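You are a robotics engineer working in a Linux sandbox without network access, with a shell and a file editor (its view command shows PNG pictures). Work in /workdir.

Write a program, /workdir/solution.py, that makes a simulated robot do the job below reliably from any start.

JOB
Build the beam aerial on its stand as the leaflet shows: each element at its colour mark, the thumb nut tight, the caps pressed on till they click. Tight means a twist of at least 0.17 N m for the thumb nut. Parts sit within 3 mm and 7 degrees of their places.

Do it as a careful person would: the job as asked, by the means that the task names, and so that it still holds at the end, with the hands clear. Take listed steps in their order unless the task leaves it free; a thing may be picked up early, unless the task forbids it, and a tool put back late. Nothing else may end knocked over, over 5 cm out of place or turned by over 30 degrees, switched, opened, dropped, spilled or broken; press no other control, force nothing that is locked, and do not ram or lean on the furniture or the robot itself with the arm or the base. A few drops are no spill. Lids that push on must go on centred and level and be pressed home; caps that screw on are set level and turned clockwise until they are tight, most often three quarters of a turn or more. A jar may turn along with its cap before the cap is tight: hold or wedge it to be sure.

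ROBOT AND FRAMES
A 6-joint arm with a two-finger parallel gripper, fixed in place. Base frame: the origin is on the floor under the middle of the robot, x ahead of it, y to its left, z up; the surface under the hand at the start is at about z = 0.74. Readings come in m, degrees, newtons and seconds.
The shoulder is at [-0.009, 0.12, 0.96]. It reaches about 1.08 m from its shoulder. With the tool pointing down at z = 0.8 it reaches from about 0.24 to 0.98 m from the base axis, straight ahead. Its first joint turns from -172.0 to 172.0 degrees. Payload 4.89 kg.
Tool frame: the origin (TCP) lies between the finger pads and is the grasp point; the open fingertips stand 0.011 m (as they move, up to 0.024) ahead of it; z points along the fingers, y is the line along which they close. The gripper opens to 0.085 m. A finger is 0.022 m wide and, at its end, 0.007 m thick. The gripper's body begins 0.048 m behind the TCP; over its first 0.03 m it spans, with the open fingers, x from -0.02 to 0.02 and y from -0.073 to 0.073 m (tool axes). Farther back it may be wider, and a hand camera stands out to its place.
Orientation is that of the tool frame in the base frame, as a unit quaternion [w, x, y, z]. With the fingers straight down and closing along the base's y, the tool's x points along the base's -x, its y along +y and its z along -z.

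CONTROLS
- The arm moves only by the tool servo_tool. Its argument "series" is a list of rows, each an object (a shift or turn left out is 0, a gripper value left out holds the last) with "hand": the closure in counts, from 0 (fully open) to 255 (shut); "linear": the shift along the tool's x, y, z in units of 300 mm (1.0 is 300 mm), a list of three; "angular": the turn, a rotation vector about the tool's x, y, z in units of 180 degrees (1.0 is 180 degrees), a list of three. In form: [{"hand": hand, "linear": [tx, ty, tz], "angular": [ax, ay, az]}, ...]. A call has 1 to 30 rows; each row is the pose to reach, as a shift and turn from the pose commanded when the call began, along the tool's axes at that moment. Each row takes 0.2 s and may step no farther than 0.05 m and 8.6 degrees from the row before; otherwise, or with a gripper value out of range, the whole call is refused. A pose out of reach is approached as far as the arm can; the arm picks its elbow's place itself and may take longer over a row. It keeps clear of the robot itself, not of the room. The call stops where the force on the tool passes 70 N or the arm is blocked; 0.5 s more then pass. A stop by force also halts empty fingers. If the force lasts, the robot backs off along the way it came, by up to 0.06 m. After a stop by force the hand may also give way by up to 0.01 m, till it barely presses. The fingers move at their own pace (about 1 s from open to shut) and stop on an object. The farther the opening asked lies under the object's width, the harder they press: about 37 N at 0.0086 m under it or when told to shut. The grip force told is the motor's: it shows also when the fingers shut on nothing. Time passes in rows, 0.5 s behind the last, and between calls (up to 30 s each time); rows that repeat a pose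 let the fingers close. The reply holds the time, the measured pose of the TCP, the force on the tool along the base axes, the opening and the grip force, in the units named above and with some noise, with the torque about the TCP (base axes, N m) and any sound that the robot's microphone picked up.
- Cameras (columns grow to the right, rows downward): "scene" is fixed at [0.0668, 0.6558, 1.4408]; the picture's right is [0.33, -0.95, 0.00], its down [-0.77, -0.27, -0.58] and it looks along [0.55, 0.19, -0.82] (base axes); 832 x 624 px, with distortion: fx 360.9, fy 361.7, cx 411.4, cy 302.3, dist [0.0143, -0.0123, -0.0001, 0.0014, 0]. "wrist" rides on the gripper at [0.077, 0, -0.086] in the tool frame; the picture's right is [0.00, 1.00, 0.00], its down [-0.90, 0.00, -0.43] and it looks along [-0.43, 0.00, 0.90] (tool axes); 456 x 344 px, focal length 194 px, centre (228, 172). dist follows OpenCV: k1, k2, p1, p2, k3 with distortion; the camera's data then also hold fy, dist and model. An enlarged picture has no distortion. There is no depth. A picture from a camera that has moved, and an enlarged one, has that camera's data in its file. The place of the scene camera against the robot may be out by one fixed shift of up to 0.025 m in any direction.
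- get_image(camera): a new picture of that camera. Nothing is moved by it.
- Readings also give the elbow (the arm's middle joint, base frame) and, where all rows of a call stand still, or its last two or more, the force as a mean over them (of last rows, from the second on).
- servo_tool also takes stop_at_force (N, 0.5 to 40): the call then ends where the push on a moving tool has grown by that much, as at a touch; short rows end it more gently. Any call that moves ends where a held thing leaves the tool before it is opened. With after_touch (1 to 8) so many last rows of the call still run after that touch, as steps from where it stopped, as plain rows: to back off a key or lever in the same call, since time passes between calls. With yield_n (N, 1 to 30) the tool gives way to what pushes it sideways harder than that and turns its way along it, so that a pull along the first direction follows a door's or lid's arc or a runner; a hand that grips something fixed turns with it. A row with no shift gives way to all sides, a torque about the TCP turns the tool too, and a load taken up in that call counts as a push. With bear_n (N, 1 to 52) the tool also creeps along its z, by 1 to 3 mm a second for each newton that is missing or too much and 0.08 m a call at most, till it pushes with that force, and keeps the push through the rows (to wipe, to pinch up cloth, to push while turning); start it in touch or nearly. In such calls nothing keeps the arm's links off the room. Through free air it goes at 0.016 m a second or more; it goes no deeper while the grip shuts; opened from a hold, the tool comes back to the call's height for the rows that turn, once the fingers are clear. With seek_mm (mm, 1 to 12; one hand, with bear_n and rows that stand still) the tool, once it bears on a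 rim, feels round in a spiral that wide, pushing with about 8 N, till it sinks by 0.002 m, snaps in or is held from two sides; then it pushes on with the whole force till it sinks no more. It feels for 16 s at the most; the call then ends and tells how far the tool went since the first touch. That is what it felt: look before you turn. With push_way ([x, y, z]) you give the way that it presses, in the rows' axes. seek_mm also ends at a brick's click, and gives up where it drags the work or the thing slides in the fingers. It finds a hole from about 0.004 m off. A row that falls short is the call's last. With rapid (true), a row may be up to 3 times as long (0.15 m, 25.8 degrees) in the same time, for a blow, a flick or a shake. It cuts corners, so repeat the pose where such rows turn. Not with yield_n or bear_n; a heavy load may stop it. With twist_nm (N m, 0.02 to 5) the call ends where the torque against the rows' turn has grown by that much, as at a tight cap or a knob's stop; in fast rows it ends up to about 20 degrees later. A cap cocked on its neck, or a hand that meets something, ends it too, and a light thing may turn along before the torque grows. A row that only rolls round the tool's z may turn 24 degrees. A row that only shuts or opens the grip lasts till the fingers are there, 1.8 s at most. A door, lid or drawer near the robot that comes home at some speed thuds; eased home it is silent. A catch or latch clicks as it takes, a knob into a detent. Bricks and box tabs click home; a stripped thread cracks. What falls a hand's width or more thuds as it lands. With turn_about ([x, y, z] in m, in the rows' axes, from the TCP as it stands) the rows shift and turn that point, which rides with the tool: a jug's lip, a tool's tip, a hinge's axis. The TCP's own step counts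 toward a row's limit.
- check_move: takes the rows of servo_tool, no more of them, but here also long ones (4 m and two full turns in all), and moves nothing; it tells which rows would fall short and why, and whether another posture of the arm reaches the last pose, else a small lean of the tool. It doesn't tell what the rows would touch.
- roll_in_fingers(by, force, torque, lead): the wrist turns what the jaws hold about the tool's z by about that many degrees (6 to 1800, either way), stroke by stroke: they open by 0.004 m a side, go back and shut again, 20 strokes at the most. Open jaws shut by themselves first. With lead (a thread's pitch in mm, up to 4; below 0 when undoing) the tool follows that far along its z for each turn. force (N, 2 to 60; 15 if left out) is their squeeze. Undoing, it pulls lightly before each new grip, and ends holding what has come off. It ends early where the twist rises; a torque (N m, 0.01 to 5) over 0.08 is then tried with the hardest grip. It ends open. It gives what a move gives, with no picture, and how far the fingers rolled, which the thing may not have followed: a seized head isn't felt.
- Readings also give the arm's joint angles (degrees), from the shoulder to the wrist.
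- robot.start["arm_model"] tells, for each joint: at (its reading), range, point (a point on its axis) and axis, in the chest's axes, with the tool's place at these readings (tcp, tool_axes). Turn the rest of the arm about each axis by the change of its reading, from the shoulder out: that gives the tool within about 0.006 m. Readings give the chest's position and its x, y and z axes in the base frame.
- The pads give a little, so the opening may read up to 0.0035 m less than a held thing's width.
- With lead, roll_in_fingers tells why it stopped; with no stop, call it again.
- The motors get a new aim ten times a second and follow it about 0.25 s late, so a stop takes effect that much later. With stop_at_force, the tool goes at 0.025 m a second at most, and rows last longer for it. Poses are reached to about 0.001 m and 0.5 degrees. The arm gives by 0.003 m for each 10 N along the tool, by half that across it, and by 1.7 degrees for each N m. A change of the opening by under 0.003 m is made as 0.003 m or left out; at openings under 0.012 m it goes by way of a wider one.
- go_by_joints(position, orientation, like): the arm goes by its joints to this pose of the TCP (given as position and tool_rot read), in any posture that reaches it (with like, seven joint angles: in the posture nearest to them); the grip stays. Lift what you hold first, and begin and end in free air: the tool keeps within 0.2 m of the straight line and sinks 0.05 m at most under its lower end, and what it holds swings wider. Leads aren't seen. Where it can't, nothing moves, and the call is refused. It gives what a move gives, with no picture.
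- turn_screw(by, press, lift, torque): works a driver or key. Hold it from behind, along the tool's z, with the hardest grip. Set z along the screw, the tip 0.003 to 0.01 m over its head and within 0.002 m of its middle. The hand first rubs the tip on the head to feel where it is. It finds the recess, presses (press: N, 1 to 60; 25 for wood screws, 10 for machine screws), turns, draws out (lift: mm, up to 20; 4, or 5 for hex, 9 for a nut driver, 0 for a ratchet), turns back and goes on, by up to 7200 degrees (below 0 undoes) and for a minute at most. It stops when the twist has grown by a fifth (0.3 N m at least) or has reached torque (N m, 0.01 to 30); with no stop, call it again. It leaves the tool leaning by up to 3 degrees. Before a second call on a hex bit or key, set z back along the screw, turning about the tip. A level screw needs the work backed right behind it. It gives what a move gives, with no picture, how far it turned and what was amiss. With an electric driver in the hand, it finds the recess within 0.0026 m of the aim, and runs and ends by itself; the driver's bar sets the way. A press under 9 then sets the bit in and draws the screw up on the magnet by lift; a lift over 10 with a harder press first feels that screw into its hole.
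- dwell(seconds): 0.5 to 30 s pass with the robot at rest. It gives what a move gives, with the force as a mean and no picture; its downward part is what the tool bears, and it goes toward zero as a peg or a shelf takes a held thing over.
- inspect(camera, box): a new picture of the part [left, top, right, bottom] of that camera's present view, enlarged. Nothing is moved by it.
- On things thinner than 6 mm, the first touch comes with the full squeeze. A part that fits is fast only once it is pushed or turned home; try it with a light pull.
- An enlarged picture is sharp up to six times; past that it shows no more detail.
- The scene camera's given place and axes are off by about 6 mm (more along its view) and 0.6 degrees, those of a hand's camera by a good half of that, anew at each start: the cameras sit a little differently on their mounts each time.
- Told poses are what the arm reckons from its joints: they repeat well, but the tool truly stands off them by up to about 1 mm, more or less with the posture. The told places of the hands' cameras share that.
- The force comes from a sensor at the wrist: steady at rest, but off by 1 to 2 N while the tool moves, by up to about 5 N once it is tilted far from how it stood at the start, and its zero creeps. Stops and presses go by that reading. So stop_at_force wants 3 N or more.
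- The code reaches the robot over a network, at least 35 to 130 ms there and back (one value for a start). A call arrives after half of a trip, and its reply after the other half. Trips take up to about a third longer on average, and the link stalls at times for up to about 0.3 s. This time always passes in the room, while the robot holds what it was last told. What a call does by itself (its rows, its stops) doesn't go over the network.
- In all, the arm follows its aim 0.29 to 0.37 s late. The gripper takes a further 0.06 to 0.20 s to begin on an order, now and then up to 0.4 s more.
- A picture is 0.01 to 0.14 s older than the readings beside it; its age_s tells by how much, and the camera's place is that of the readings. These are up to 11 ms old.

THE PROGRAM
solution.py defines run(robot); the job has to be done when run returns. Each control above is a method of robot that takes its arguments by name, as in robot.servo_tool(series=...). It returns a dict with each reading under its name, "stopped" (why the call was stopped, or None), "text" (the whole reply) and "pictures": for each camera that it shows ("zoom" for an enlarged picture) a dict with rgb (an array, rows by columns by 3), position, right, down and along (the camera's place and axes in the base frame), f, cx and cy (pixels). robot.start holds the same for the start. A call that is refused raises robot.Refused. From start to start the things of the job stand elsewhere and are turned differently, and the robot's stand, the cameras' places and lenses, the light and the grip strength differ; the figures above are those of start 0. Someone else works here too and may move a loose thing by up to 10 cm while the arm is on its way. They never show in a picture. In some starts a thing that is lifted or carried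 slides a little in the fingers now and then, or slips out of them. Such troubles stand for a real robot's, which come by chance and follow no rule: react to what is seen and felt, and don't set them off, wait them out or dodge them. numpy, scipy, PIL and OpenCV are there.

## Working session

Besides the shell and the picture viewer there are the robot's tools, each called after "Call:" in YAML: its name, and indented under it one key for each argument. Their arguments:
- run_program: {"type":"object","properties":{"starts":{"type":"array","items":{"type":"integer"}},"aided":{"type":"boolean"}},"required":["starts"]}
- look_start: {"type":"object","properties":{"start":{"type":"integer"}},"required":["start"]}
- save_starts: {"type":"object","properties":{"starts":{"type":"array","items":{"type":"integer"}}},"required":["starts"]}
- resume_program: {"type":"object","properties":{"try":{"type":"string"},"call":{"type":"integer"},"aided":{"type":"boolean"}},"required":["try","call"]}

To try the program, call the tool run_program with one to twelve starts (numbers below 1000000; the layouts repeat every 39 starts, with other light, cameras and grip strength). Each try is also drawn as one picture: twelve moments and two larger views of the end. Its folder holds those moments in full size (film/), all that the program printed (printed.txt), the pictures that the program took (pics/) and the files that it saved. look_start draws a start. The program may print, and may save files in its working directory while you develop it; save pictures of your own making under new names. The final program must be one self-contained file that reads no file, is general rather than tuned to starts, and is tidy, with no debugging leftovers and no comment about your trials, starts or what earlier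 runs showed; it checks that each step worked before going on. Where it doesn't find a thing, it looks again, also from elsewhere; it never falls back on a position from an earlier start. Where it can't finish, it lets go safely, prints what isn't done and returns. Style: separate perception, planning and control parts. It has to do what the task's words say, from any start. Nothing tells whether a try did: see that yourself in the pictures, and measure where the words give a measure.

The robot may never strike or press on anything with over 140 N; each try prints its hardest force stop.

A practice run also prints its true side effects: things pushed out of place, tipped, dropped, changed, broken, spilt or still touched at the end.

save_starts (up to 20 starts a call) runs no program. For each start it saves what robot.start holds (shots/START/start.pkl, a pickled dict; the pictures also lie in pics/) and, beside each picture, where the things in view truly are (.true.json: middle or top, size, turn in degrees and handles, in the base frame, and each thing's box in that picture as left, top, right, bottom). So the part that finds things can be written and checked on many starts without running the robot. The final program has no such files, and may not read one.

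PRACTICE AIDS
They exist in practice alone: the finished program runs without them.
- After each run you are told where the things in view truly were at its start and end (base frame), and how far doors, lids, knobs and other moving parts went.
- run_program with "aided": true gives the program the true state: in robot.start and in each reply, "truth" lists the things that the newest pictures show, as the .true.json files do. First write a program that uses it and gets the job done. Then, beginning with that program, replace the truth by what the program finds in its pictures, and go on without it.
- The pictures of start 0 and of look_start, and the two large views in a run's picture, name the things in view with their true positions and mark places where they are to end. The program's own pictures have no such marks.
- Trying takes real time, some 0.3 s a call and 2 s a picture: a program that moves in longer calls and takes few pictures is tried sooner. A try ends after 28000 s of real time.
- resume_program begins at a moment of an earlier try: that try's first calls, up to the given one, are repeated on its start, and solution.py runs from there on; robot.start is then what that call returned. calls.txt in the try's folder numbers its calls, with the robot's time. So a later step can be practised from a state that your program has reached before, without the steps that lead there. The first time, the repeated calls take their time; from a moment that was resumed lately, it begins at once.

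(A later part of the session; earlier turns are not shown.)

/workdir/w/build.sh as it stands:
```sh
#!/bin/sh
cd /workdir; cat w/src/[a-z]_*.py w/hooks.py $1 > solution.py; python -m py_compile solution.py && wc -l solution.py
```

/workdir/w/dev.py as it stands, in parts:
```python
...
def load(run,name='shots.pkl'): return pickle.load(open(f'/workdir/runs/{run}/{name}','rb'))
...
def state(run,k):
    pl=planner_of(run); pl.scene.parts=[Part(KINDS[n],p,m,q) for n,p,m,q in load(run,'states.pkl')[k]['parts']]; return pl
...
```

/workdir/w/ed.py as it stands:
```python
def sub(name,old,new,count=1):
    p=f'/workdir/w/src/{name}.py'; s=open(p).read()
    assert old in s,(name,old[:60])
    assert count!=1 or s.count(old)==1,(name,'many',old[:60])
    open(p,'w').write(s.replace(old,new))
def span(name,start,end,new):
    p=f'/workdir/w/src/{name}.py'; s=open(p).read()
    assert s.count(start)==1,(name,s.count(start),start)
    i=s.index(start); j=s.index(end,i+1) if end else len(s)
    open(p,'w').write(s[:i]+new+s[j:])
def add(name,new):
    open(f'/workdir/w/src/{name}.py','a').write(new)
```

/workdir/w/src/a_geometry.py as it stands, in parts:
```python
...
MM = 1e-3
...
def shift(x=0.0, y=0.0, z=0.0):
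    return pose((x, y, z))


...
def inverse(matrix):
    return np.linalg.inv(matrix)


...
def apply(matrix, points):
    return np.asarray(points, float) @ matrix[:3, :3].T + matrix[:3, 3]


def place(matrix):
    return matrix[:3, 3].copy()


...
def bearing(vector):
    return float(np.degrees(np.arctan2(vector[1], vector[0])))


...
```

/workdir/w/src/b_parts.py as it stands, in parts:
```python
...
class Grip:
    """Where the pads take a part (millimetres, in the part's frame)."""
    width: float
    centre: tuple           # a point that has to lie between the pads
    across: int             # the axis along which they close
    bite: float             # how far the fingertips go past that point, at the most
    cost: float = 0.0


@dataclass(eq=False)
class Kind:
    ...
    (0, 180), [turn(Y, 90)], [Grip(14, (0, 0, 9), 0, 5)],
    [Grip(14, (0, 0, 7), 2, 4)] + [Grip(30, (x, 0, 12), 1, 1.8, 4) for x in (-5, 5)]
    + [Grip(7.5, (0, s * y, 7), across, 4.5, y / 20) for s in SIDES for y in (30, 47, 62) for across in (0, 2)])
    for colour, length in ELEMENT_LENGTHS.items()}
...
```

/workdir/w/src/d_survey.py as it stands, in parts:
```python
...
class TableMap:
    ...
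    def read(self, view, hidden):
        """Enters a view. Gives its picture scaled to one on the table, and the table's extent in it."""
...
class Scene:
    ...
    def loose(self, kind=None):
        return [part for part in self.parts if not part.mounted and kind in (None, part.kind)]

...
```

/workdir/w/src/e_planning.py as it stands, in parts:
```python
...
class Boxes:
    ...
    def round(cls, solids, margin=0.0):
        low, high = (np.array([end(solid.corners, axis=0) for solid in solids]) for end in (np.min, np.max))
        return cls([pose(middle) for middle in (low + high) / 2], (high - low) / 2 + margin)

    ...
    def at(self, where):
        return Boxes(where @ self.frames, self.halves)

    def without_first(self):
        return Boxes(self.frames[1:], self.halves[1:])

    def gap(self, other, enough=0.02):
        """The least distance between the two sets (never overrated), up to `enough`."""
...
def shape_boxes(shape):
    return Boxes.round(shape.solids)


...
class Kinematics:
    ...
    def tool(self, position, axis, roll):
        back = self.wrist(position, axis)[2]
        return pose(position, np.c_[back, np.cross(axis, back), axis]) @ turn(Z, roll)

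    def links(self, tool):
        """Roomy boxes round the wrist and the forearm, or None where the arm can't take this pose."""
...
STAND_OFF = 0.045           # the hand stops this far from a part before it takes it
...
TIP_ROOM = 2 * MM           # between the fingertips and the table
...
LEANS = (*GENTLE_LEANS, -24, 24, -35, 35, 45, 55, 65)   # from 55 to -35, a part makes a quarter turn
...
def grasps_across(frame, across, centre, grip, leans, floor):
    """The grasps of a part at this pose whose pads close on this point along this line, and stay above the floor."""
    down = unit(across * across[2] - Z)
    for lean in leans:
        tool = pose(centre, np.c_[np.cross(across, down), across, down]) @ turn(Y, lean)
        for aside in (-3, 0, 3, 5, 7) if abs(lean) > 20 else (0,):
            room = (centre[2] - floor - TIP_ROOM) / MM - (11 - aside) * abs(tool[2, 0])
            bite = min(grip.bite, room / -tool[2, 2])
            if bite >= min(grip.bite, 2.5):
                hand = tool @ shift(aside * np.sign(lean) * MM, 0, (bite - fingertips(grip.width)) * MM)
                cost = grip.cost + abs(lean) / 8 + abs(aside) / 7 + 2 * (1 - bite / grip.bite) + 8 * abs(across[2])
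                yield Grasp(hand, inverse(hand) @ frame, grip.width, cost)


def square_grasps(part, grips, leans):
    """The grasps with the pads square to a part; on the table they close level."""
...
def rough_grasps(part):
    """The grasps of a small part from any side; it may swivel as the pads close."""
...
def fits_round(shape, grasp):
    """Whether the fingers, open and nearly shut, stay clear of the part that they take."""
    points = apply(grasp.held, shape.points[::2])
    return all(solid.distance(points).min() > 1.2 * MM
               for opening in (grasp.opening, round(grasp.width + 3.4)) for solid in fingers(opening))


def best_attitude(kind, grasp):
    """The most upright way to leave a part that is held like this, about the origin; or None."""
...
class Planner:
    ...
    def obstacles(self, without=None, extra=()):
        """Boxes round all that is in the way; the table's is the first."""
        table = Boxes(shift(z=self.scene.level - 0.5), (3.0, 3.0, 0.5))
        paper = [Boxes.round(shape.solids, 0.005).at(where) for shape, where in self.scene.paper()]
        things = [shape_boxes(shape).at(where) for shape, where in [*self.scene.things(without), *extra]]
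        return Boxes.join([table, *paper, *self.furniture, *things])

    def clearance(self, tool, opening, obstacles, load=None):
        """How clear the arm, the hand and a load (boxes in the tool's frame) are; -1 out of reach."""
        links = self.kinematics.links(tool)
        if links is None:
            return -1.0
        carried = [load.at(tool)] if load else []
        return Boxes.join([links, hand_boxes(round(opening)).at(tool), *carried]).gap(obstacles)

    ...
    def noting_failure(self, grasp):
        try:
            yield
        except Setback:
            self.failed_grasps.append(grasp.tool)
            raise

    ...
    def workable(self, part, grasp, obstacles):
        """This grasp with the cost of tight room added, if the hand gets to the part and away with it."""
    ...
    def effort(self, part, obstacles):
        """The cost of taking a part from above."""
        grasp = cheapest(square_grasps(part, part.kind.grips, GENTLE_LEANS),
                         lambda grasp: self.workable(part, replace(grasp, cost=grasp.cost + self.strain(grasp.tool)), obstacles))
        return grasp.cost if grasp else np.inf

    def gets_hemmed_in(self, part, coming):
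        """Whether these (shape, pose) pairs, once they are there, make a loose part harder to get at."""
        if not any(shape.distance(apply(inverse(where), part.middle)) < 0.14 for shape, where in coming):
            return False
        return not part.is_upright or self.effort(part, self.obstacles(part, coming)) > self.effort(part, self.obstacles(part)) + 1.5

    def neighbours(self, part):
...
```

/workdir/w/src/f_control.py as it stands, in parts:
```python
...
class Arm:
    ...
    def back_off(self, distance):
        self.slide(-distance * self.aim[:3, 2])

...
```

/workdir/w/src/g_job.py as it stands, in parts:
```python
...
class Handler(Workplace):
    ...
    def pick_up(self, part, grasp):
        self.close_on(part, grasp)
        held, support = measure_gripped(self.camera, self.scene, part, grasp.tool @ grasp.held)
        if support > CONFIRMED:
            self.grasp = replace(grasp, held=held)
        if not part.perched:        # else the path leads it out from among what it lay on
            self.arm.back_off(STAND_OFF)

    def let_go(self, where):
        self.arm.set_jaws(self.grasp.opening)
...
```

Call:
run_program:
  starts: [43,42]
  aided: true

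```text
start 43: the program ran to its end; ended at 131 s after 71 calls; force stops 0; side effects: none; picture: runs/023_start43/film.png
truly, at the start (base frame, m): aerial boom middle [0.232, 0.489, 0.764], turned 125.0 degrees; element saddle middle [0.532, 0.332, 0.75], turned -57.0 degrees; red element middle [0.25, 0.675, 0.747], turned -49.0 degrees; element saddle middle [0.641, 0.291, 0.75], turned -48.0 degrees; gold element middle [0.133, 0.892, 0.747], turned 106.0 degrees; element saddle middle [0.54, 0.18, 0.75], turned -173.0 degrees; green element middle [0.326, 0.657, 0.747], turned 144.0 degrees; element saddle middle [0.49, 0.59, 0.75], turned 72.0 degrees; blue element middle [0.145, 0.732, 0.747], turned 123.0 degrees; element saddle middle [0.76, 0.13, 0.75], turned -47.0 degrees; purple element middle [0.228, 0.734, 0.747], turned -42.0 degrees; thumb nut middle [0.457, 0.263, 0.747], turned 22.0 degrees; keeper cap middle [0.64, 0.445, 0.748], turned 144.0 degrees; keeper cap middle [0.619, 0.37, 0.748], turned -36.0 degrees; keeper cap middle [0.692, 0.439, 0.748], turned -123.0 degrees; keeper cap middle [0.754, 0.5, 0.748], turned -178.0 degrees
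truly, at the end (base frame, m): aerial boom middle [0.232, 0.489, 0.764], turned 125.0 degrees; element saddle middle [0.532, 0.332, 0.75], turned -57.0 degrees; red element middle [0.25, 0.675, 0.747], turned -49.0 degrees; element saddle middle [0.641, 0.291, 0.75], turned -48.0 degrees; gold element middle [0.133, 0.892, 0.747], turned 106.0 degrees; element saddle middle [0.54, 0.18, 0.75], turned -173.0 degrees; green element middle [0.287, 0.606, 0.747], turned 145.0 degrees; element saddle middle [0.49, 0.59, 0.75], turned 72.0 degrees; blue element middle [0.145, 0.732, 0.747], turned 123.0 degrees; element saddle middle [0.76, 0.13, 0.75], turned -47.0 degrees; purple element middle [0.228, 0.734, 0.747], turned -42.0 degrees; thumb nut middle [0.457, 0.263, 0.747], turned 22.0 degrees; keeper cap middle [0.64, 0.445, 0.748], turned 144.0 degrees; keeper cap middle [0.619, 0.37, 0.748], turned -36.0 degrees; keeper cap middle [0.692, 0.439, 0.748], turned -123.0 degrees; keeper cap middle [0.754, 0.5, 0.748], turned -178.0 degrees
2.0 30 0 the green element isn't where it was

start 42: the program ran to its end; ended at 529 s after 293 calls; force stops 0; side effects: none; picture: runs/023_start42/film.png
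truly, at the start (base frame, m): aerial boom middle [0.575, 0.509, 0.764], turned 16.0 degrees; element saddle middle [0.587, 0.34, 0.75], turned 89.0 degrees; red element middle [0.38, 0.86, 0.747], turned -51.0 degrees; element saddle middle [0.721, 0.4, 0.75], turned 54.0 degrees; gold element middle [0.186, 0.834, 0.747], turned 127.0 degrees; element saddle middle [0.732, 0.297, 0.75], turned -140.0 degrees; green element middle [0.448, 0.706, 0.747], turned 148.0 degrees; element saddle middle [0.875, 0.316, 0.75], turned 151.0 degrees; blue element middle [0.269, 0.841, 0.747], turned -45.0 degrees; element saddle middle [0.784, 0.495, 0.75], turned -164.0 degrees; purple element middle [0.396, 0.77, 0.747], turned -56.0 degrees; thumb nut middle [0.677, 0.374, 0.747], turned 140.0 degrees; keeper cap middle [0.871, 0.493, 0.748], turned -90.0 degrees; keeper cap middle [0.657, 0.421, 0.748], turned 108.0 degrees; keeper cap middle [0.858, 0.443, 0.748], turned 149.0 degrees; keeper cap middle [0.897, 0.211, 0.748], turned 11.0 degrees
truly, at the end (base frame, m): aerial boom middle [0.575, 0.509, 0.764], turned 16.0 degrees; element saddle middle [0.587, 0.34, 0.75], turned 89.0 degrees; red element middle [0.38, 0.86, 0.747], turned -51.0 degrees; element saddle middle [0.721, 0.4, 0.75], turned 54.0 degrees; gold element middle [0.186, 0.834, 0.747], turned 127.0 degrees; element saddle middle [0.732, 0.297, 0.75], turned -140.0 degrees; green element middle [0.451, 0.703, 0.747], turned 142.0 degrees; element saddle middle [0.875, 0.316, 0.75], turned 151.0 degrees; blue element middle [0.269, 0.841, 0.747], turned -45.0 degrees; element saddle middle [0.784, 0.495, 0.75], turned -164.0 degrees; purple element middle [0.396, 0.77, 0.747], turned -56.0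 degrees; thumb nut middle [0.677, 0.374, 0.747], turned 140.0 degrees; keeper cap middle [0.871, 0.493, 0.748], turned -90.0 degrees; keeper cap middle [0.657, 0.421, 0.748], turned 108.0 degrees; keeper cap middle [0.858, 0.443, 0.748], turned 149.0 degrees; keeper cap middle [0.897, 0.211, 0.748], turned 11.0 degrees
2.0 30 0 bite 5.0 z0 -0.4 f -0.3 0.008 -> 0.008 [(0, 0.777)]
2.0 30 12 bite 0 z0 -0.0 f 2.1 0.008 -> 0 None
2.0 30 -12 bite 0 z0 0.2 f 1.4 0.008 -> 0 None
2.0 30 24 bite 0 z0 -0.5 f 0.7 0.008 -> 0.008 [(1, 0.777)]
2.0 47 0 bite 5.0 z0 -0.8 f 0.2 0.008 -> 0.008 [(1, 0.777)]
2.0 47 12 bite 0 z0 0.3 f 2.4 0.008 -> 0 None
2.0 47 -12 bite 0 z0 -0.3 f 0.8 0.008 -> 0 None
2.0 47 24 bite 0 z0 -0.3 f 1.5 0.008 -> 0.008 [(0, 0.777)]
2.0 62 0 bite 5.0 z0 -0.6 f 0.0 0.0088 -> 0.0088 [(0, 0.777)]
2.0 62 12 bite 0 z0 -0.4 f 2.5 0.008 -> 0 None
2.0 62 -12 bite 0 z0 0.2 f 2.7 0.0076 -> 0 None
2.0 62 24 bite 0 z0 0.0 f 1.3 0.008 -> 0.008 [(0, 0.777)]
0.6 30 0 bite 6.4 z0 0.2 f 0.4 0.008 -> 0.008 [(0, 0.777)]
0.6 30 12 bite 0 z0 0.3 f 0.3 0.008 -> 0.008 [(0, 0.776)]
0.6 30 -12 bite 0 z0 0.7 f 1.0 0.008 -> 0 None
0.6 30 24 bite 0 z0 -0.3 f 1.3 0.008 -> 0.008 [(0, 0.777)]
0.6 47 0 bite 6.4 z0 -0.1 f 0.1 0.008 -> 0.008 [(0, 0.777)]
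0.6 47 12 bite 0 z0 0.1 f 2.5 0.008 -> 0 None
0.6 47 -12 bite 0 z0 -0.2 f -0.5 0.008 -> 0.008 [(0, 0.777)]
0.6 47 24 bite 0 z0 -0.1 f 1.6 0.008 -> 0.008 [(0, 0.777)]
0.6 62 0 bite 6.4 z0 -0.2 f 0.5 0.0088 -> 0.0088 [(0, 0.777)]
0.6 62 12 bite 0 z0 -0.0 f 0.9 0.0088 -> 0.0088 [(0, 0.777)]
0.6 62 -12 bite 0 z0 -0.1 f -0.1 0.0088 -> 0.0088 [(0, 0.777)]
0.6 62 24 bite 0 z0 -0.1 f 2.1 0.008 -> 0.008 [(0, 0.777)]
```

```bash
cd /workdir && cat > w/e1.py <<'E'
exec(open('/workdir/w/ed.py').read())
sub('b_parts','''    cost: float = 0.0

''','''    cost: float = 0.0
    least_bite: float = 2.5

''')
sub('b_parts','Grip(7.5, (0, s * y, 7), across, 4.5, y / 20)','Grip(7.5, (0, s * y, 7), across, 7, y / 20, 3.5)')
sub('b_parts','Grip(30, (x, 0, 12), 1, 1.8, 4)','Grip(30, (x, 0, 12), 1, 1.8, 4, 1.8)')
sub('e_planning','if bite >= min(grip.bite, 2.5):','if bite >= grip.least_bite:')
sub('e_planning','''        return not part.is_upright or self.effort(part, self.obstacles(part, coming)) > self.effort(part, self.obstacles(part)) + 1.5
''','''        now, later = (self.effort(part, self.obstacles(part, extra)) for extra in ((), coming))
        return not part.is_upright or later > min(now + 1.5, 10)
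''')
sub('g_job','''        if not part.perched:        # else the path leads it out from among what it lay on
            self.arm.back_off(STAND_OFF)
''','''        if not part.perched:        # else the path leads it out from among what it lay on
            with self.planner.noting_failure(grasp):
                self.arm.back_off(STAND_OFF)
''')
E
python w/e1.py; sh w/build.sh
```

```text
2242 solution.py
```

Call:
run_program:
  starts: [42,43,50,52,53,54,55,56,57,58,59,60]
  aided: true

```text
start 42: the program ran to its end; ended at 1027 s after 488 calls; force stops 0; side effects: none; picture: runs/024_start42/film.png
truly, at the start (base frame, m): aerial boom middle [0.575, 0.509, 0.764], turned 16.0 degrees; element saddle middle [0.587, 0.34, 0.75], turned 89.0 degrees; red element middle [0.38, 0.86, 0.747], turned -51.0 degrees; element saddle middle [0.721, 0.4, 0.75], turned 54.0 degrees; gold element middle [0.186, 0.834, 0.747], turned 127.0 degrees; element saddle middle [0.732, 0.297, 0.75], turned -140.0 degrees; green element middle [0.448, 0.706, 0.747], turned 148.0 degrees; element saddle middle [0.875, 0.316, 0.75], turned 151.0 degrees; blue element middle [0.269, 0.841, 0.747], turned -45.0 degrees; element saddle middle [0.784, 0.495, 0.75], turned -164.0 degrees; purple element middle [0.396, 0.77, 0.747], turned -56.0 degrees; thumb nut middle [0.677, 0.374, 0.747], turned 140.0 degrees; keeper cap middle [0.871, 0.493, 0.748], turned -90.0 degrees; keeper cap middle [0.657, 0.421, 0.748], turned 108.0 degrees; keeper cap middle [0.858, 0.443, 0.748], turned 149.0 degrees; keeper cap middle [0.897, 0.211, 0.748], turned 11.0 degrees
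truly, at the end (base frame, m): aerial boom middle [0.557, 0.595, 0.828], turned -45.0 degrees; element saddle middle [0.532, 0.62, 0.826], turned -45.0 degrees; red element middle [0.456, 0.696, 0.835], turned -45.0 degrees; element saddle middle [0.502, 0.65, 0.826], turned -45.0 degrees; gold element middle [0.502, 0.65, 0.835], turned 135.0 degrees; element saddle middle [0.596, 0.556, 0.826], turned -46.0 degrees; green element middle [0.532, 0.62, 0.835], turned 135.0 degrees; element saddle middle [0.657, 0.495, 0.826], turned 135.0 degrees; blue element middle [0.596, 0.555, 0.835], turned -46.0 degrees; element saddle middle [0.456, 0.696, 0.826], turned -45.0 degrees; purple element middle [0.657, 0.496, 0.835], turned -45.0 degrees; thumb nut middle [0.562, 0.59, 0.831], turned -166.0 degrees; keeper cap middle [0.502, 0.65, 0.851], turned -90.0 degrees; keeper cap middle [0.456, 0.696, 0.851], turned 48.0 degrees; keeper cap middle [0.596, 0.556, 0.851], turned 132.0 degrees; keeper cap middle [0.657, 0.495, 0.851], turned 11.0 degrees
The aerial is built.

start 43: the program ran to its end; ended at 267 s after 131 calls; force stops 0; side effects: none; picture: runs/024_start43/film.png
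truly, at the start (base frame, m): aerial boom middle [0.232, 0.489, 0.764], turned 125.0 degrees; element saddle middle [0.532, 0.332, 0.75], turned -57.0 degrees; red element middle [0.25, 0.675, 0.747], turned -49.0 degrees; element saddle middle [0.641, 0.291, 0.75], turned -48.0 degrees; gold element middle [0.133, 0.892, 0.747], turned 106.0 degrees; element saddle middle [0.54, 0.18, 0.75], turned -173.0 degrees; green element middle [0.326, 0.657, 0.747], turned 144.0 degrees; element saddle middle [0.49, 0.59, 0.75], turned 72.0 degrees; blue element middle [0.145, 0.732, 0.747], turned 123.0 degrees; element saddle middle [0.76, 0.13, 0.75], turned -47.0 degrees; purple element middle [0.228, 0.734, 0.747], turned -42.0 degrees; thumb nut middle [0.457, 0.263, 0.747], turned 22.0 degrees; keeper cap middle [0.64, 0.445, 0.748], turned 144.0 degrees; keeper cap middle [0.619, 0.37, 0.748], turned -36.0 degrees; keeper cap middle [0.692, 0.439, 0.748], turned -123.0 degrees; keeper cap middle [0.754, 0.5, 0.748], turned -178.0 degrees
truly, at the end (base frame, m): aerial boom middle [0.416, 0.525, 0.828], turned -45.0 degrees; element saddle middle [0.532, 0.332, 0.75], turned -57.0 degrees; red element middle [0.121, 0.79, 0.747], turned -60.0 degrees; element saddle middle [0.641, 0.291, 0.75], turned -48.0 degrees; gold element middle [0.133, 0.892, 0.747], turned 106.0 degrees; element saddle middle [0.54, 0.18, 0.75], turned -173.0 degrees; green element middle [0.72, 0.31, 0.747], turned 160.0 degrees; element saddle middle [0.49, 0.59, 0.75], turned 72.0 degrees; blue element middle [0.145, 0.732, 0.747], turned 123.0 degrees; element saddle middle [0.76, 0.13, 0.75], turned -47.0 degrees; purple element middle [0.228, 0.734, 0.747], turned -42.0 degrees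; thumb nut middle [0.443, 0.452, 0.747], turned 34.0 degrees; keeper cap middle [0.64, 0.445, 0.748], turned 144.0 degrees; keeper cap middle [0.619, 0.37, 0.748], turned -36.0 degrees; keeper cap middle [0.692, 0.439, 0.748], turned -123.0 degrees; keeper cap middle [0.754, 0.5, 0.748], turned -178.0 degrees
thumb nut: the part slipped out of the fingers; trying again
Stopping: the thumb nut lies where the hand can't get at it.
Not done: thumb nut, saddle on pin 1, saddle on pin 2, saddle on pin 3, saddle on pin 4, saddle on pin 5, red element on pin 1, gold element on pin 2, green element on pin 3, blue element on pin 4, purple element on pin 5, cap on pin 1, cap on pin 2, cap on pin 3, cap on pin 4, cap on pin 5

start 50: the program ran to its end; ended at 1031 s after 472 calls; force stops 0; side effects: none; picture: runs/024_start50/film.png
truly, at the start (base frame, m): aerial boom middle [0.409, 0.372, 0.764], turned -45.0 degrees; element saddle middle [0.499, 0.64, 0.75], turned 83.0 degrees; red element middle [0.231, 0.828, 0.747], turned -45.0 degrees; element saddle middle [0.571, 0.334, 0.75], turned 71.0 degrees; gold element middle [0.108, 0.965, 0.747], turned 133.0 degrees; element saddle middle [0.717, 0.598, 0.75], turned -114.0 degrees; green element middle [0.279, 0.608, 0.747], turned 162.0 degrees; element saddle middle [0.557, 0.554, 0.75], turned 17.0 degrees; blue element middle [0.113, 0.814, 0.747], turned 168.0 degrees; element saddle middle [0.598, 0.464, 0.75], turned 52.0 degrees; purple element middle [0.25, 0.793, 0.747], turned -52.0 degrees; thumb nut middle [0.418, 0.481, 0.747], turned 12.0 degrees; keeper cap middle [0.589, 0.518, 0.748], turned -9.0 degrees; keeper cap middle [0.729, 0.416, 0.748], turned -8.0 degrees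; keeper cap middle [0.731, 0.47, 0.748], turned 30.0 degrees; keeper cap middle [0.651, 0.252, 0.748], turned 87.0 degrees
truly, at the end (base frame, m): aerial boom middle [0.416, 0.596, 0.828], turned -45.0 degrees; element saddle middle [0.315, 0.698, 0.826], turned 135.0 degrees; red element middle [0.315, 0.697, 0.835], turned -46.0 degrees; element saddle middle [0.515, 0.495, 0.826], turned 135.0 degrees; gold element middle [0.361, 0.651, 0.835], turned 133.0 degrees; element saddle middle [0.454, 0.557, 0.826], turned -45.0 degrees; green element middle [0.391, 0.621, 0.835], turned 135.0 degrees; element saddle middle [0.361, 0.651, 0.826], turned -46.0 degrees; blue element middle [0.454, 0.557, 0.835], turned 135.0 degrees; element saddle middle [0.391, 0.621, 0.826], turned 134.0 degrees; purple element middle [0.515, 0.495, 0.835], turned -45.0 degrees; thumb nut middle [0.421, 0.59, 0.831], turned -24.0 degrees; keeper cap middle [0.315, 0.697, 0.851], turned -119.0 degrees; keeper cap middle [0.454, 0.557, 0.851], turned -3.0 degrees; keeper cap middle [0.391, 0.621, 0.851], turned 13.0 degrees; keeper cap middle [0.516, 0.495, 0.851], turned 74.0 degrees
boom: the green element isn't where it was; trying again
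The aerial is built.

start 52: the program ran to its end; ended at 1088 s after 514 calls; force stops 0; side effects: none; picture: runs/024_start52/film.png
truly, at the start (base frame, m): aerial boom middle [0.37, 0.445, 0.764], turned -40.0 degrees; element saddle middle [0.613, 0.505, 0.75], turned -34.0 degrees; red element middle [0.27, 0.741, 0.747], turned -46.0 degrees; element saddle middle [0.63, 0.18, 0.75], turned 155.0 degrees; gold element middle [0.148, 0.829, 0.747], turned -18.0 degrees; element saddle middle [0.559, 0.461, 0.75], turned -11.0 degrees; green element middle [0.441, 0.69, 0.747], turned -130.0 degrees; element saddle middle [0.801, 0.213, 0.75], turned -56.0 degrees; blue element middle [0.303, 0.854, 0.747], turned -46.0 degrees; element saddle middle [0.576, 0.287, 0.75], turned 72.0 degrees; purple element middle [0.375, 0.61, 0.747], turned -71.0 degrees; thumb nut middle [0.566, 0.197, 0.747], turned -121.0 degrees; keeper cap middle [0.64, 0.382, 0.748], turned -34.0 degrees; keeper cap middle [0.865, 0.461, 0.748], turned -9.0 degrees; keeper cap middle [0.7, 0.251, 0.748], turned -51.0 degrees; keeper cap middle [0.755, 0.367, 0.748], turned 44.0 degrees
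truly, at the end (base frame, m): aerial boom middle [0.487, 0.525, 0.828], turned -45.0 degrees; element saddle middle [0.385, 0.625, 0.826], turned -45.0 degrees; red element middle [0.385, 0.625, 0.835], turned -45.0 degrees; element saddle middle [0.526, 0.486, 0.826], turned 135.0 degrees; gold element middle [0.431, 0.58, 0.835], turned -44.0 degrees; element saddle middle [0.461, 0.55, 0.826], turned 136.0 degrees; green element middle [0.462, 0.55, 0.835], turned 136.0 degrees; element saddle middle [0.588, 0.425, 0.826], turned -44.0 degrees; blue element middle [0.526, 0.486, 0.835], turned -45.0 degrees; element saddle middle [0.431, 0.58, 0.826], turned 136.0 degrees; purple element middle [0.588, 0.424, 0.835], turned -44.0 degrees; thumb nut middle [0.491, 0.52, 0.831], turned -63.0 degrees; keeper cap middle [0.385, 0.625, 0.851], turned -91.0 degrees; keeper cap middle [0.588, 0.425, 0.851], turned -15.0 degrees; keeper cap middle [0.526, 0.486, 0.851], turned -61.0 degrees; keeper cap middle [0.462, 0.549, 0.851], turned 45.0 degrees
blue element on pin 4: the part slipped out of the fingers; trying again
The aerial is built.

start 53: the program ran to its end; ended at 1104 s after 514 calls; force stops 0; side effects: none; picture: runs/024_start53/film.png
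truly, at the start (base frame, m): aerial boom middle [0.528, 0.258, 0.764], turned 136.0 degrees; element saddle middle [0.704, 0.468, 0.75], turned -22.0 degrees; red element middle [0.322, 0.731, 0.747], turned -47.0 degrees; element saddle middle [0.746, 0.386, 0.75], turned -56.0 degrees; gold element middle [0.221, 0.835, 0.747], turned 167.0 degrees; element saddle middle [0.681, 0.274, 0.75], turned -83.0 degrees; green element middle [0.407, 0.636, 0.747], turned 100.0 degrees; element saddle middle [0.918, 0.141, 0.75], turned 168.0 degrees; blue element middle [0.359, 0.851, 0.747], turned -45.0 degrees; element saddle middle [0.671, 0.381, 0.75], turned -34.0 degrees; purple element middle [0.363, 0.701, 0.747], turned -47.0 degrees; thumb nut middle [0.554, 0.392, 0.747], turned 122.0 degrees; keeper cap middle [0.641, 0.333, 0.748], turned -71.0 degrees; keeper cap middle [0.795, 0.339, 0.748], turned -136.0 degrees; keeper cap middle [0.906, 0.339, 0.748], turned -55.0 degrees; keeper cap middle [0.769, 0.264, 0.748], turned -155.0 degrees
truly, at the end (base frame, m): aerial boom middle [0.557, 0.525, 0.828], turned -45.0 degrees; element saddle middle [0.455, 0.625, 0.826], turned 135.0 degrees; red element middle [0.456, 0.625, 0.835], turned -45.0 degrees; element saddle middle [0.501, 0.58, 0.826], turned -45.0 degrees; gold element middle [0.501, 0.58, 0.835], turned 135.0 degrees; element saddle middle [0.532, 0.549, 0.826], turned 136.0 degrees; green element middle [0.532, 0.55, 0.835], turned 136.0 degrees; element saddle middle [0.657, 0.424, 0.826], turned 135.0 degrees; blue element middle [0.596, 0.486, 0.835], turned -44.0 degrees; element saddle middle [0.596, 0.486, 0.826], turned -44.0 degrees; purple element middle [0.657, 0.424,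 0.835], turned -45.0 degrees; thumb nut middle [0.562, 0.52, 0.831], turned -12.0 degrees; keeper cap middle [0.455, 0.626, 0.851], turned -145.0 degrees; keeper cap middle [0.532, 0.549, 0.851], turned -136.0 degrees; keeper cap middle [0.658, 0.425, 0.851], turned -56.0 degrees; keeper cap middle [0.596, 0.486, 0.851], turned -169.0 degrees
The aerial is built.

start 54: the program ran to its end; ended at 1080 s after 482 calls; force stops 0; side effects: none; picture: runs/024_start54/film.png
truly, at the start (base frame, m): aerial boom middle [0.476, 0.624, 0.764], turned 136.0 degrees; element saddle middle [0.842, 0.489, 0.75], turned -19.0 degrees; red element middle [0.27, 0.797, 0.747], turned -44.0 degrees; element saddle middle [0.361, 0.452, 0.75], turned -179.0 degrees; gold element middle [0.076, 0.789, 0.747], turned -46.0 degrees; element saddle middle [0.445, 0.381, 0.75], turned -137.0 degrees; green element middle [0.316, 0.619, 0.747], turned -4.0 degrees; element saddle middle [0.798, 0.425, 0.75], turned 134.0 degrees; blue element middle [0.208, 0.825, 0.747], turned -39.0 degrees; element saddle middle [0.815, 0.241, 0.75], turned 128.0 degrees; purple element middle [0.273, 0.714, 0.747], turned -37.0 degrees; thumb nut middle [0.647, 0.241, 0.747], turned 85.0 degrees; keeper cap middle [0.54, 0.447, 0.748], turned 32.0 degrees; keeper cap middle [0.734, 0.447, 0.748], turned -73.0 degrees; keeper cap middle [0.621, 0.29, 0.748], turned -117.0 degrees; keeper cap middle [0.786, 0.287, 0.748], turned 172.0 degrees
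truly, at the end (base frame, m): aerial boom middle [0.451, 0.56, 0.828], turned -45.0 degrees; element saddle middle [0.49, 0.522, 0.826], turned -45.0 degrees; red element middle [0.351, 0.662, 0.835], turned -45.0 degrees; element saddle middle [0.351, 0.662, 0.826], turned -45.0 degrees; gold element middle [0.396, 0.616, 0.835], turned -45.0 degrees; element saddle middle [0.396, 0.616, 0.826], turned 135.0 degrees; green element middle [0.426, 0.585, 0.835], turned -46.0 degrees; element saddle middle [0.426, 0.585, 0.826], turned -45.0 degrees; blue element middle [0.49, 0.522, 0.835], turned -46.0 degrees; element saddle middle [0.551, 0.46, 0.826], turned 134.0 degrees; purple element middle [0.551, 0.46, 0.835], turned -45.0 degrees; thumb nut middle [0.456, 0.555, 0.831], turned 149.0 degrees; keeper cap middle [0.49, 0.521, 0.851], turned 0.0 degrees; keeper cap middle [0.396, 0.616, 0.851], turned -89.0 degrees; keeper cap middle [0.426, 0.585, 0.851], turned -117.0 degrees; keeper cap middle [0.551, 0.46, 0.851], turned 157.0 degrees
saddle on pin 4: the saddle isn't where it was; trying again
The aerial is built.

start 55: the program ran to its end; ended at 1061 s after 493 calls; force stops 0; side effects: none; picture: runs/024_start55/film.png
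truly, at the start (base frame, m): aerial boom middle [0.365, 0.419, 0.764], turned -36.0 degrees; element saddle middle [0.511, 0.407, 0.75], turned -79.0 degrees; red element middle [0.192, 0.672, 0.747], turned -47.0 degrees; element saddle middle [0.702, 0.302, 0.75], turned -162.0 degrees; gold element middle [0.193, 0.793, 0.747], turned -48.0 degrees; element saddle middle [0.663, 0.245, 0.75], turned -12.0 degrees; green element middle [0.369, 0.632, 0.747], turned -61.0 degrees; element saddle middle [0.589, 0.485, 0.75], turned -48.0 degrees; blue element middle [0.339, 0.836, 0.747], turned -46.0 degrees; element saddle middle [0.674, 0.141, 0.75], turned 57.0 degrees; purple element middle [0.3, 0.641, 0.747], turned 138.0 degrees; thumb nut middle [0.609, 0.333, 0.747], turned 177.0 degrees; keeper cap middle [0.681, 0.47, 0.748], turned -13.0 degrees; keeper cap middle [0.775, 0.326, 0.748], turned -122.0 degrees; keeper cap middle [0.728, 0.375, 0.748], turned -149.0 degrees; keeper cap middle [0.92, 0.333, 0.748], turned 55.0 degrees
truly, at the end (base frame, m): aerial boom middle [0.487, 0.525, 0.828], turned -45.0 degrees; element saddle middle [0.462, 0.55, 0.826], turned 135.0 degrees; red element middle [0.386, 0.625, 0.835], turned -44.0 degrees; element saddle middle [0.385, 0.625, 0.826], turned -44.0 degrees; gold element middle [0.431, 0.58, 0.835], turned -44.0 degrees; element saddle middle [0.432, 0.579, 0.826], turned 136.0 degrees; green element middle [0.462, 0.549, 0.835], turned -45.0 degrees; element saddle middle [0.587, 0.424, 0.826], turned -45.0 degrees; blue element middle [0.525, 0.486, 0.835], turned -45.0 degrees; element saddle middle [0.526, 0.486, 0.826], turned 135.0 degrees; purple element middle [0.587, 0.424, 0.835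], turned 135.0 degrees; thumb nut middle [0.491, 0.52, 0.831], turned -119.0 degrees; keeper cap middle [0.385, 0.625, 0.851], turned -10.0 degrees; keeper cap middle [0.462, 0.549, 0.851], turned -123.0 degrees; keeper cap middle [0.431, 0.58, 0.851], turned -147.0 degrees; keeper cap middle [0.588, 0.425, 0.851], turned 55.0 degrees
The aerial is built.

start 56: the program ran to its end; ended at 940 s after 436 calls; force stops 0; side effects: none; picture: runs/024_start56/film.png
truly, at the start (base frame, m): aerial boom middle [0.481, 0.536, 0.764], turned 144.0 degrees; element saddle middle [0.422, 0.345, 0.75], turned 123.0 degrees; red element middle [0.231, 0.706, 0.747], turned -52.0 degrees; element saddle middle [0.645, 0.387, 0.75], turned -34.0 degrees; gold element middle [0.156, 0.852, 0.747], turned -27.0 degrees; element saddle middle [0.516, 0.325, 0.75], turned 111.0 degrees; green element middle [0.327, 0.502, 0.747], turned -15.0 degrees; element saddle middle [0.622, 0.263, 0.75], turned 56.0 degrees; blue element middle [0.141, 0.747, 0.747], turned -48.0 degrees; element saddle middle [0.746, 0.086, 0.75], turned -39.0 degrees; purple element middle [0.234, 0.607, 0.747], turned -65.0 degrees; thumb nut middle [0.47, 0.245, 0.747], turned 154.0 degrees; keeper cap middle [0.705, 0.524, 0.748], turned 15.0 degrees; keeper cap middle [0.814, 0.395, 0.748], turned 20.0 degrees; keeper cap middle [0.702, 0.18, 0.748], turned -90.0 degrees; keeper cap middle [0.789, 0.324, 0.748], turned 82.0 degrees
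truly, at the end (base frame, m): aerial boom middle [0.452, 0.489, 0.828], turned -45.0 degrees; element saddle middle [0.351, 0.59, 0.826], turned 134.0 degrees; red element middle [0.351, 0.59, 0.835], turned -46.0 degrees; element saddle middle [0.427, 0.514, 0.826], turned -45.0 degrees; gold element middle [0.397, 0.545, 0.835], turned -45.0 degrees; element saddle middle [0.397, 0.544, 0.826], turned 135.0 degrees; green element middle [0.427, 0.515, 0.835], turned -45.0 degrees; element saddle middle [0.49, 0.45, 0.826], turned 135.0 degrees; blue element middle [0.491, 0.451, 0.835], turned -45.0 degrees; element saddle middle [0.551, 0.389, 0.826], turned -45.0 degrees; purple element middle [0.552, 0.389, 0.835], turned -45.0 degrees; thumb nut middle [0.456, 0.484, 0.831], turned -144.0 degrees; keeper cap middle [0.351, 0.591, 0.851], turned 14.0 degrees; keeper cap middle [0.427, 0.514, 0.851], turned 20.0 degrees; keeper cap middle [0.552, 0.389, 0.851], turned -92.0 degrees; keeper cap middle [0.491, 0.45, 0.851], turned 73.0 degrees
The aerial is built.

start 57: the program ran to its end; ended at 1104 s after 520 calls; force stops 0; side effects: none; picture: runs/024_start57/film.png
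truly, at the start (base frame, m): aerial boom middle [0.382, 0.476, 0.764], turned -47.0 degrees; element saddle middle [0.591, 0.573, 0.75], turned 31.0 degrees; red element middle [0.228, 0.9, 0.747], turned -34.0 degrees; element saddle middle [0.366, 0.604, 0.75], turned 118.0 degrees; gold element middle [0.205, 0.986, 0.747], turned -67.0 degrees; element saddle middle [0.467, 0.451, 0.75], turned -135.0 degrees; green element middle [0.275, 0.664, 0.747], turned -42.0 degrees; element saddle middle [0.513, 0.294, 0.75], turned -33.0 degrees; blue element middle [0.116, 0.72, 0.747], turned 60.0 degrees; element saddle middle [0.381, 0.546, 0.75], turned 139.0 degrees; purple element middle [0.286, 0.891, 0.747], turned -46.0 degrees; thumb nut middle [0.509, 0.558, 0.747], turned -4.0 degrees; keeper cap middle [0.599, 0.631, 0.748], turned 34.0 degrees; keeper cap middle [0.806, 0.476, 0.748], turned -7.0 degrees; keeper cap middle [0.665, 0.401, 0.748], turned 155.0 degrees; keeper cap middle [0.667, 0.281, 0.748], turned 81.0 degrees
truly, at the end (base frame, m): aerial boom middle [0.451, 0.631, 0.828], turned -45.0 degrees; element saddle middle [0.489, 0.592, 0.826], turned -45.0 degrees; red element middle [0.35, 0.731, 0.835], turned -45.0 degrees; element saddle middle [0.35, 0.732, 0.826], turned 135.0 degrees; gold element middle [0.396, 0.686, 0.835], turned -45.0 degrees; element saddle middle [0.426, 0.656, 0.826], turned -45.0 degrees; green element middle [0.426, 0.655, 0.835], turned -45.0 degrees; element saddle middle [0.551, 0.53, 0.826], turned -45.0 degrees; blue element middle [0.489, 0.592, 0.835], turned -45.0 degrees; element saddle middle [0.395, 0.686, 0.826], turned 135.0 degrees; purple element middle [0.551, 0.53, 0.835], turned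 -45.0 degrees; thumb nut middle [0.456, 0.626, 0.831], turned 89.0 degrees; keeper cap middle [0.35, 0.732, 0.851], turned 50.0 degrees; keeper cap middle [0.426, 0.655, 0.851], turned -22.0 degrees; keeper cap middle [0.396, 0.686, 0.851], turned 153.0 degrees; keeper cap middle [0.49, 0.592, 0.851], turned 84.0 degrees
The aerial is built.

start 58: the program ran to its end; ended at 1037 s after 481 calls; force stops 0; side effects: none; picture: runs/024_start58/film.png
truly, at the start (base frame, m): aerial boom middle [0.468, 0.448, 0.764], turned 140.0 degrees; element saddle middle [0.77, 0.312, 0.75], turned 70.0 degrees; red element middle [0.322, 0.815, 0.747], turned -41.0 degrees; element saddle middle [0.689, 0.383, 0.75], turned 79.0 degrees; gold element middle [0.229, 0.871, 0.747], turned -178.0 degrees; element saddle middle [0.663, 0.581, 0.75], turned 73.0 degrees; green element middle [0.492, 0.695, 0.747], turned -6.0 degrees; element saddle middle [0.72, 0.207, 0.75], turned -100.0 degrees; blue element middle [0.145, 0.714, 0.747], turned -153.0 degrees; element saddle middle [0.941, 0.257, 0.75], turned -122.0 degrees; purple element middle [0.411, 0.777, 0.747], turned -47.0 degrees; thumb nut middle [0.68, 0.521, 0.747], turned 158.0 degrees; keeper cap middle [0.727, 0.492, 0.748], turned 96.0 degrees; keeper cap middle [0.833, 0.467, 0.748], turned 35.0 degrees; keeper cap middle [0.893, 0.442, 0.748], turned 13.0 degrees; keeper cap middle [0.899, 0.389, 0.748], turned 157.0 degrees
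truly, at the end (base frame, m): aerial boom middle [0.522, 0.56, 0.828], turned -45.0 degrees; element saddle middle [0.498, 0.585, 0.826], turned -44.0 degrees; red element middle [0.422, 0.662, 0.835], turned -45.0 degrees; element saddle middle [0.467, 0.615, 0.826], turned 134.0 degrees; gold element middle [0.467, 0.615, 0.835], turned 134.0 degrees; element saddle middle [0.422, 0.662, 0.826], turned 134.0 degrees; green element middle [0.497, 0.585, 0.835], turned -44.0 degrees; element saddle middle [0.561, 0.521, 0.826], turned -46.0 degrees; blue element middle [0.561, 0.522, 0.835], turned 134.0 degrees; element saddle middle [0.622, 0.459, 0.826], turned 135.0 degrees; purple element middle [0.622, 0.459, 0.835], turned -45.0 degrees; thumb nut middle [0.527, 0.555, 0.831], turned 151.0 degrees; keeper cap middle [0.421, 0.662, 0.851], turned 89.0 degrees; keeper cap middle [0.498, 0.585, 0.851], turned 42.0 degrees; keeper cap middle [0.561, 0.521, 0.851], turned -7.0 degrees; keeper cap middle [0.622, 0.459, 0.851], turned 167.0 degrees
The aerial is built.

start 59: the program ran to its end; ended at 1103 s after 491 calls; force stops 0; side effects: none; picture: runs/024_start59/film.png
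truly, at the start (base frame, m): aerial boom middle [0.413, 0.36, 0.764], turned -74.0 degrees; element saddle middle [0.615, 0.189, 0.75], turned 56.0 degrees; red element middle [0.239, 0.705, 0.747], turned -42.0 degrees; element saddle middle [0.541, 0.443, 0.75], turned -30.0 degrees; gold element middle [0.092, 0.721, 0.747], turned -93.0 degrees; element saddle middle [0.747, 0.135, 0.75], turned -131.0 degrees; green element middle [0.364, 0.603, 0.747], turned -53.0 degrees; element saddle middle [0.949, 0.278, 0.75], turned -24.0 degrees; blue element middle [0.225, 0.816, 0.747], turned 104.0 degrees; element saddle middle [0.663, 0.282, 0.75], turned 61.0 degrees; purple element middle [0.271, 0.603, 0.747], turned -60.0 degrees; thumb nut middle [0.579, 0.148, 0.747], turned -85.0 degrees; keeper cap middle [0.754, 0.472, 0.748], turned 33.0 degrees; keeper cap middle [0.707, 0.374, 0.748], turned -101.0 degrees; keeper cap middle [0.749, 0.262, 0.748], turned -61.0 degrees; keeper cap middle [0.782, 0.293, 0.748], turned 112.0 degrees
truly, at the end (base frame, m): aerial boom middle [0.451, 0.489, 0.828], turned -45.0 degrees; element saddle middle [0.426, 0.514, 0.826], turned -46.0 degrees; red element middle [0.349, 0.59, 0.835], turned -44.0 degrees; element saddle middle [0.349, 0.59, 0.826], turned -45.0 degrees; gold element middle [0.396, 0.544, 0.835], turned -45.0 degrees; element saddle middle [0.489, 0.45, 0.826], turned -45.0 degrees; green element middle [0.426, 0.514, 0.835], turned -46.0 degrees; element saddle middle [0.551, 0.389, 0.826], turned -45.0 degrees; blue element middle [0.489, 0.45, 0.835], turned 135.0 degrees; element saddle middle [0.396, 0.544, 0.826], turned 135.0 degrees; purple element middle [0.551, 0.389, 0.835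], turned -44.0 degrees; thumb nut middle [0.456, 0.484, 0.831], turned 145.0 degrees; keeper cap middle [0.395, 0.544, 0.851], turned 36.0 degrees; keeper cap middle [0.349, 0.59, 0.851], turned -100.0 degrees; keeper cap middle [0.426, 0.514, 0.851], turned -60.0 degrees; keeper cap middle [0.49, 0.45, 0.851], turned 97.0 degrees
boom: the green element isn't where it was; trying again
The aerial is built.

start 60: the program ran to its end; ended at 1058 s after 491 calls; force stops 0; side effects: none; picture: runs/024_start60/film.png
truly, at the start (base frame, m): aerial boom middle [0.36, 0.508, 0.764], turned 143.0 degrees; element saddle middle [0.728, 0.266, 0.75], turned 96.0 degrees; red element middle [0.336, 0.749, 0.747], turned -42.0 degrees; element saddle middle [0.75, 0.348, 0.75], turned -53.0 degrees; gold element middle [0.218, 0.88, 0.747], turned -97.0 degrees; element saddle middle [0.58, 0.325, 0.75], turned 26.0 degrees; green element middle [0.433, 0.638, 0.747], turned -7.0 degrees; element saddle middle [0.627, 0.44, 0.75], turned -24.0 degrees; blue element middle [0.242, 0.729, 0.747], turned -45.0 degrees; element saddle middle [0.816, 0.505, 0.75], turned -57.0 degrees; purple element middle [0.364, 0.679, 0.747], turned -46.0 degrees; thumb nut middle [0.693, 0.366, 0.747], turned 154.0 degrees; keeper cap middle [0.67, 0.317, 0.748], turned 147.0 degrees; keeper cap middle [0.761, 0.424, 0.748], turned -30.0 degrees; keeper cap middle [0.913, 0.314, 0.748], turned 159.0 degrees; keeper cap middle [0.937, 0.229, 0.748], turned -67.0 degrees
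truly, at the end (base frame, m): aerial boom middle [0.557, 0.525, 0.828], turned -45.0 degrees; element saddle middle [0.596, 0.486, 0.826], turned 136.0 degrees; red element middle [0.456, 0.627, 0.835], turned -44.0 degrees; element saddle middle [0.502, 0.581, 0.826], turned 135.0 degrees; gold element middle [0.502, 0.581, 0.835], turned -45.0 degrees; element saddle middle [0.456, 0.626, 0.826], turned 135.0 degrees; green element middle [0.533, 0.55, 0.835], turned -45.0 degrees; element saddle middle [0.658, 0.425, 0.826], turned -45.0 degrees; blue element middle [0.596, 0.486, 0.835], turned -44.0 degrees; element saddle middle [0.532, 0.55, 0.826], turned 135.0 degrees; purple element middle [0.657, 0.425, 0.835], turned -45.0 degrees; thumb nut middle [0.562, 0.52, 0.831], turned 179.0 degrees; keeper cap middle [0.502, 0.58, 0.851], turned 146.0 degrees; keeper cap middle [0.456, 0.626, 0.851], turned 76.0 degrees; keeper cap middle [0.596, 0.486, 0.851], turned 144.0 degrees; keeper cap middle [0.657, 0.425, 0.851], turned -67.0 degrees
The aerial is built.
```

```bash
cd /workdir; grep -l -i "leant" runs/024*/log.txt; grep -h -o "hardest.*" runs/024*/log.txt | sort | uniq -c; n=$(grep -n "SETBACK thumb" runs/024_start43/log.txt | head -1 | cut -d: -f1); sed -n "$((n-7)),\$p" runs/024_start43/log.txt | sed 's/  */ /g' | cut -c1-230; cat > w/t29.py <<'E'
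exec(open('/workdir/w/dev.py').read())
import collections
run,k,name=sys.argv[1],int(sys.argv[2]),sys.argv[3]
pl=state(run,k); print(load(run,'states.pkl')[k]['words'])
for part in [p for p in pl.scene.loose() if name in p.kind.name]:
    S=pl.scene.stand; rel=inverse(S)@part.pose
    print(part.perched,'rel\n',rel,'middle',apply(rel,part.kind.shape.middle))
    print('stand',place(S),bearing(S[:3,0]), [(p.kind.name,round((inverse(S)@p.pose)[0,3]*1000)) for p in pl.scene.parts if p.mounted])
    obs=pl.obstacles(part); raised=obs.without_first()
    for gs in (square_grasps(part,part.kind.grips+part.kind.other_grips,LEANS),rough_grasps(part)):
        why=collections.Counter()
        for g in gs:
            att=best_attitude(part.kind,g)
            L=pl.kinematics.links(g.tool)
            if L is None: r='reach'
            elif L.gap(obs)<0.7*TIP_ROOM: r='links'
            elif pl.clearance(g.tool,g.opening,obs)<0.7*TIP_ROOM: r='hit'
            else:
                way=[g.tool@shift(z=-STAND_OFF*s) for s in (0,.25,.6,1)]
                room=min(pl.clearance(t,o,raised) for t in way for o in (g.opening,g.width))
                load_=shape_boxes(part.kind.shape).at(g.held); gaps=[load_.at(t).gap(raised) for t in way]
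                r='room' if room<2.5*MM else 'load' if (min(gaps)<min(2.5*MM,gaps[0]-0.5*MM) or gaps[-1]<2.5*MM) else 'fit' if not fits_round(part.kind.shape,g) else 'ok' if pl.workable(part,g,obs) else 'wayout'
            why[r,att is not None]+=1
        print(why)
E
python w/t29.py 024_start43 1 nut
```

```text
 #117 t=233.8 servo_tool 3 {} h=152 p=[0.4161, 0.5245, 0.8794] f=[-0.1, 0.4, -0.6] tq=[-0.03, -0.02, -0.01] op=0.0348 g=0.1 
grasp thumb nut 24 0.184 True False [ 0. 0. -1.] 62.278
look thumb nut [ 0.0004 -0.3526 -0.0065] 1 0.830 <t040>
 #122 t=247.2 servo_tool 13 {'stop_at_force': 6} h= p=[0.4573, 0.2629, 0.7671] f=[-0.2, -0.1, 0.5] tq=[0.03, -0.02, 0.01] op=0.0348 g=0.0 
 #123 t=249.0 servo_tool 3 {} h=255 p=[0.4573, 0.263, 0.7672] f=[-0.3, -0.2, 0.1] tq=[0.05, -0.04, 0.0] op=0.0252 g=32.3 
gripped thumb nut [-0.1012 0.1986 0.0046] -0.000 0.697 <t041>
 #126 t=255.0 servo_tool 20 {} h= p=[0.432, 0.487, 0.891] f=[-0.6, -0.4, 0.2] tq=[0.1, -0.1, -0.01] op=0.0 g=26.7 heard: thud | stopped in row 17: the held thing left the tool; the commanded pose is now the measured one
SETBACK thumb nut the part slipped out of the fingers <s0>
 #128 t=260.0 servo_tool 3 {} h=1 p=[0.3724, 0.4378, 0.9802] f=[-0.6, -0.6, 0.1] tq=[0.1, -0.08, -0.01] op=0.0852 g=0.0 
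recognise thumb nut [0.4432 0.4524 0.7398] 1 0.920 <t042>
scan <t043>
GIVE UP the thumb nut lies where the hand can't get at it <s1>
real 360s cpu 63s calls 132
GIVE UP the thumb nut lies where the hand can't get at it
False rel
 [[ 0.7078 -0.7064 -0.      0.0635]
 [ 0.7064  0.7078 -0.     -0.0318]
 [ 0.     -0.      1.     -0.    ]
 [ 0.      0.      0.      1.    ]] middle [ 0.0635 -0.0318  0.0075]
stand [0.4207 0.5198 0.7398] -44.94505519537007 [('boom', 0)]
Counter({('hit', True): 845, ('reach', True): 70, ('links', True): 67, ('room', True): 2})
Counter({('hit', True): 374, ('links', True): 33, ('reach', True): 25})
```

```bash
cd /workdir && cat w/t25.py
```

```text
exec(open('/workdir/w/dev.py').read())
# map of where a lying / upright cap can be reached with the aerial complete but for the caps
pl=planner_of(sys.argv[1]); sc=pl.scene; hand=pl.kinematics.tool(np.array([.4,.4,1.0]),-Z,0)
sc.parts=[Part(BOOM,sc.seat_pose(0,BOOM_SEAT),True)]
sc.parts+=[Part(NUT,sc.seat_pose(0,BOOM_TOP),True)]+[Part(SADDLE,sc.seat_pose(p,SADDLE_SEAT),True) for p in PINS]+[Part(k,sc.seat_pose(p,ELEMENT_SEAT),True) for p,k in zip(PINS,ELEMENTS.values())]
rng=np.random.default_rng(0); T=[]
for y in range(170,-101,-30):
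    row=''
    for x in range(-180,181,30):
        c=apply(sc.stand,(x*MM,y*MM,0)); p=Part(CAP,resting(CAP,CAP.tumbles[0],c,rng.uniform(0,360),sc.floor(c)))
        ob=pl.obstacles()
        if shape_boxes(CAP.shape).at(shift(z=MM)@p.pose).gap(ob.without_first())<-0.004: row+=' # '; continue
        t=time.time(); g=pl.to_move(p,hand,ob); T.append(time.time()-t)
        row+=' - ' if not g else f'{np.degrees(np.arcsin(abs(g.tool[2,0]))):2.0f}'+('r' if g.give else ' ')
    print(f'{y:4d}',row,flush=True)
print(np.mean(T),max(T))
```

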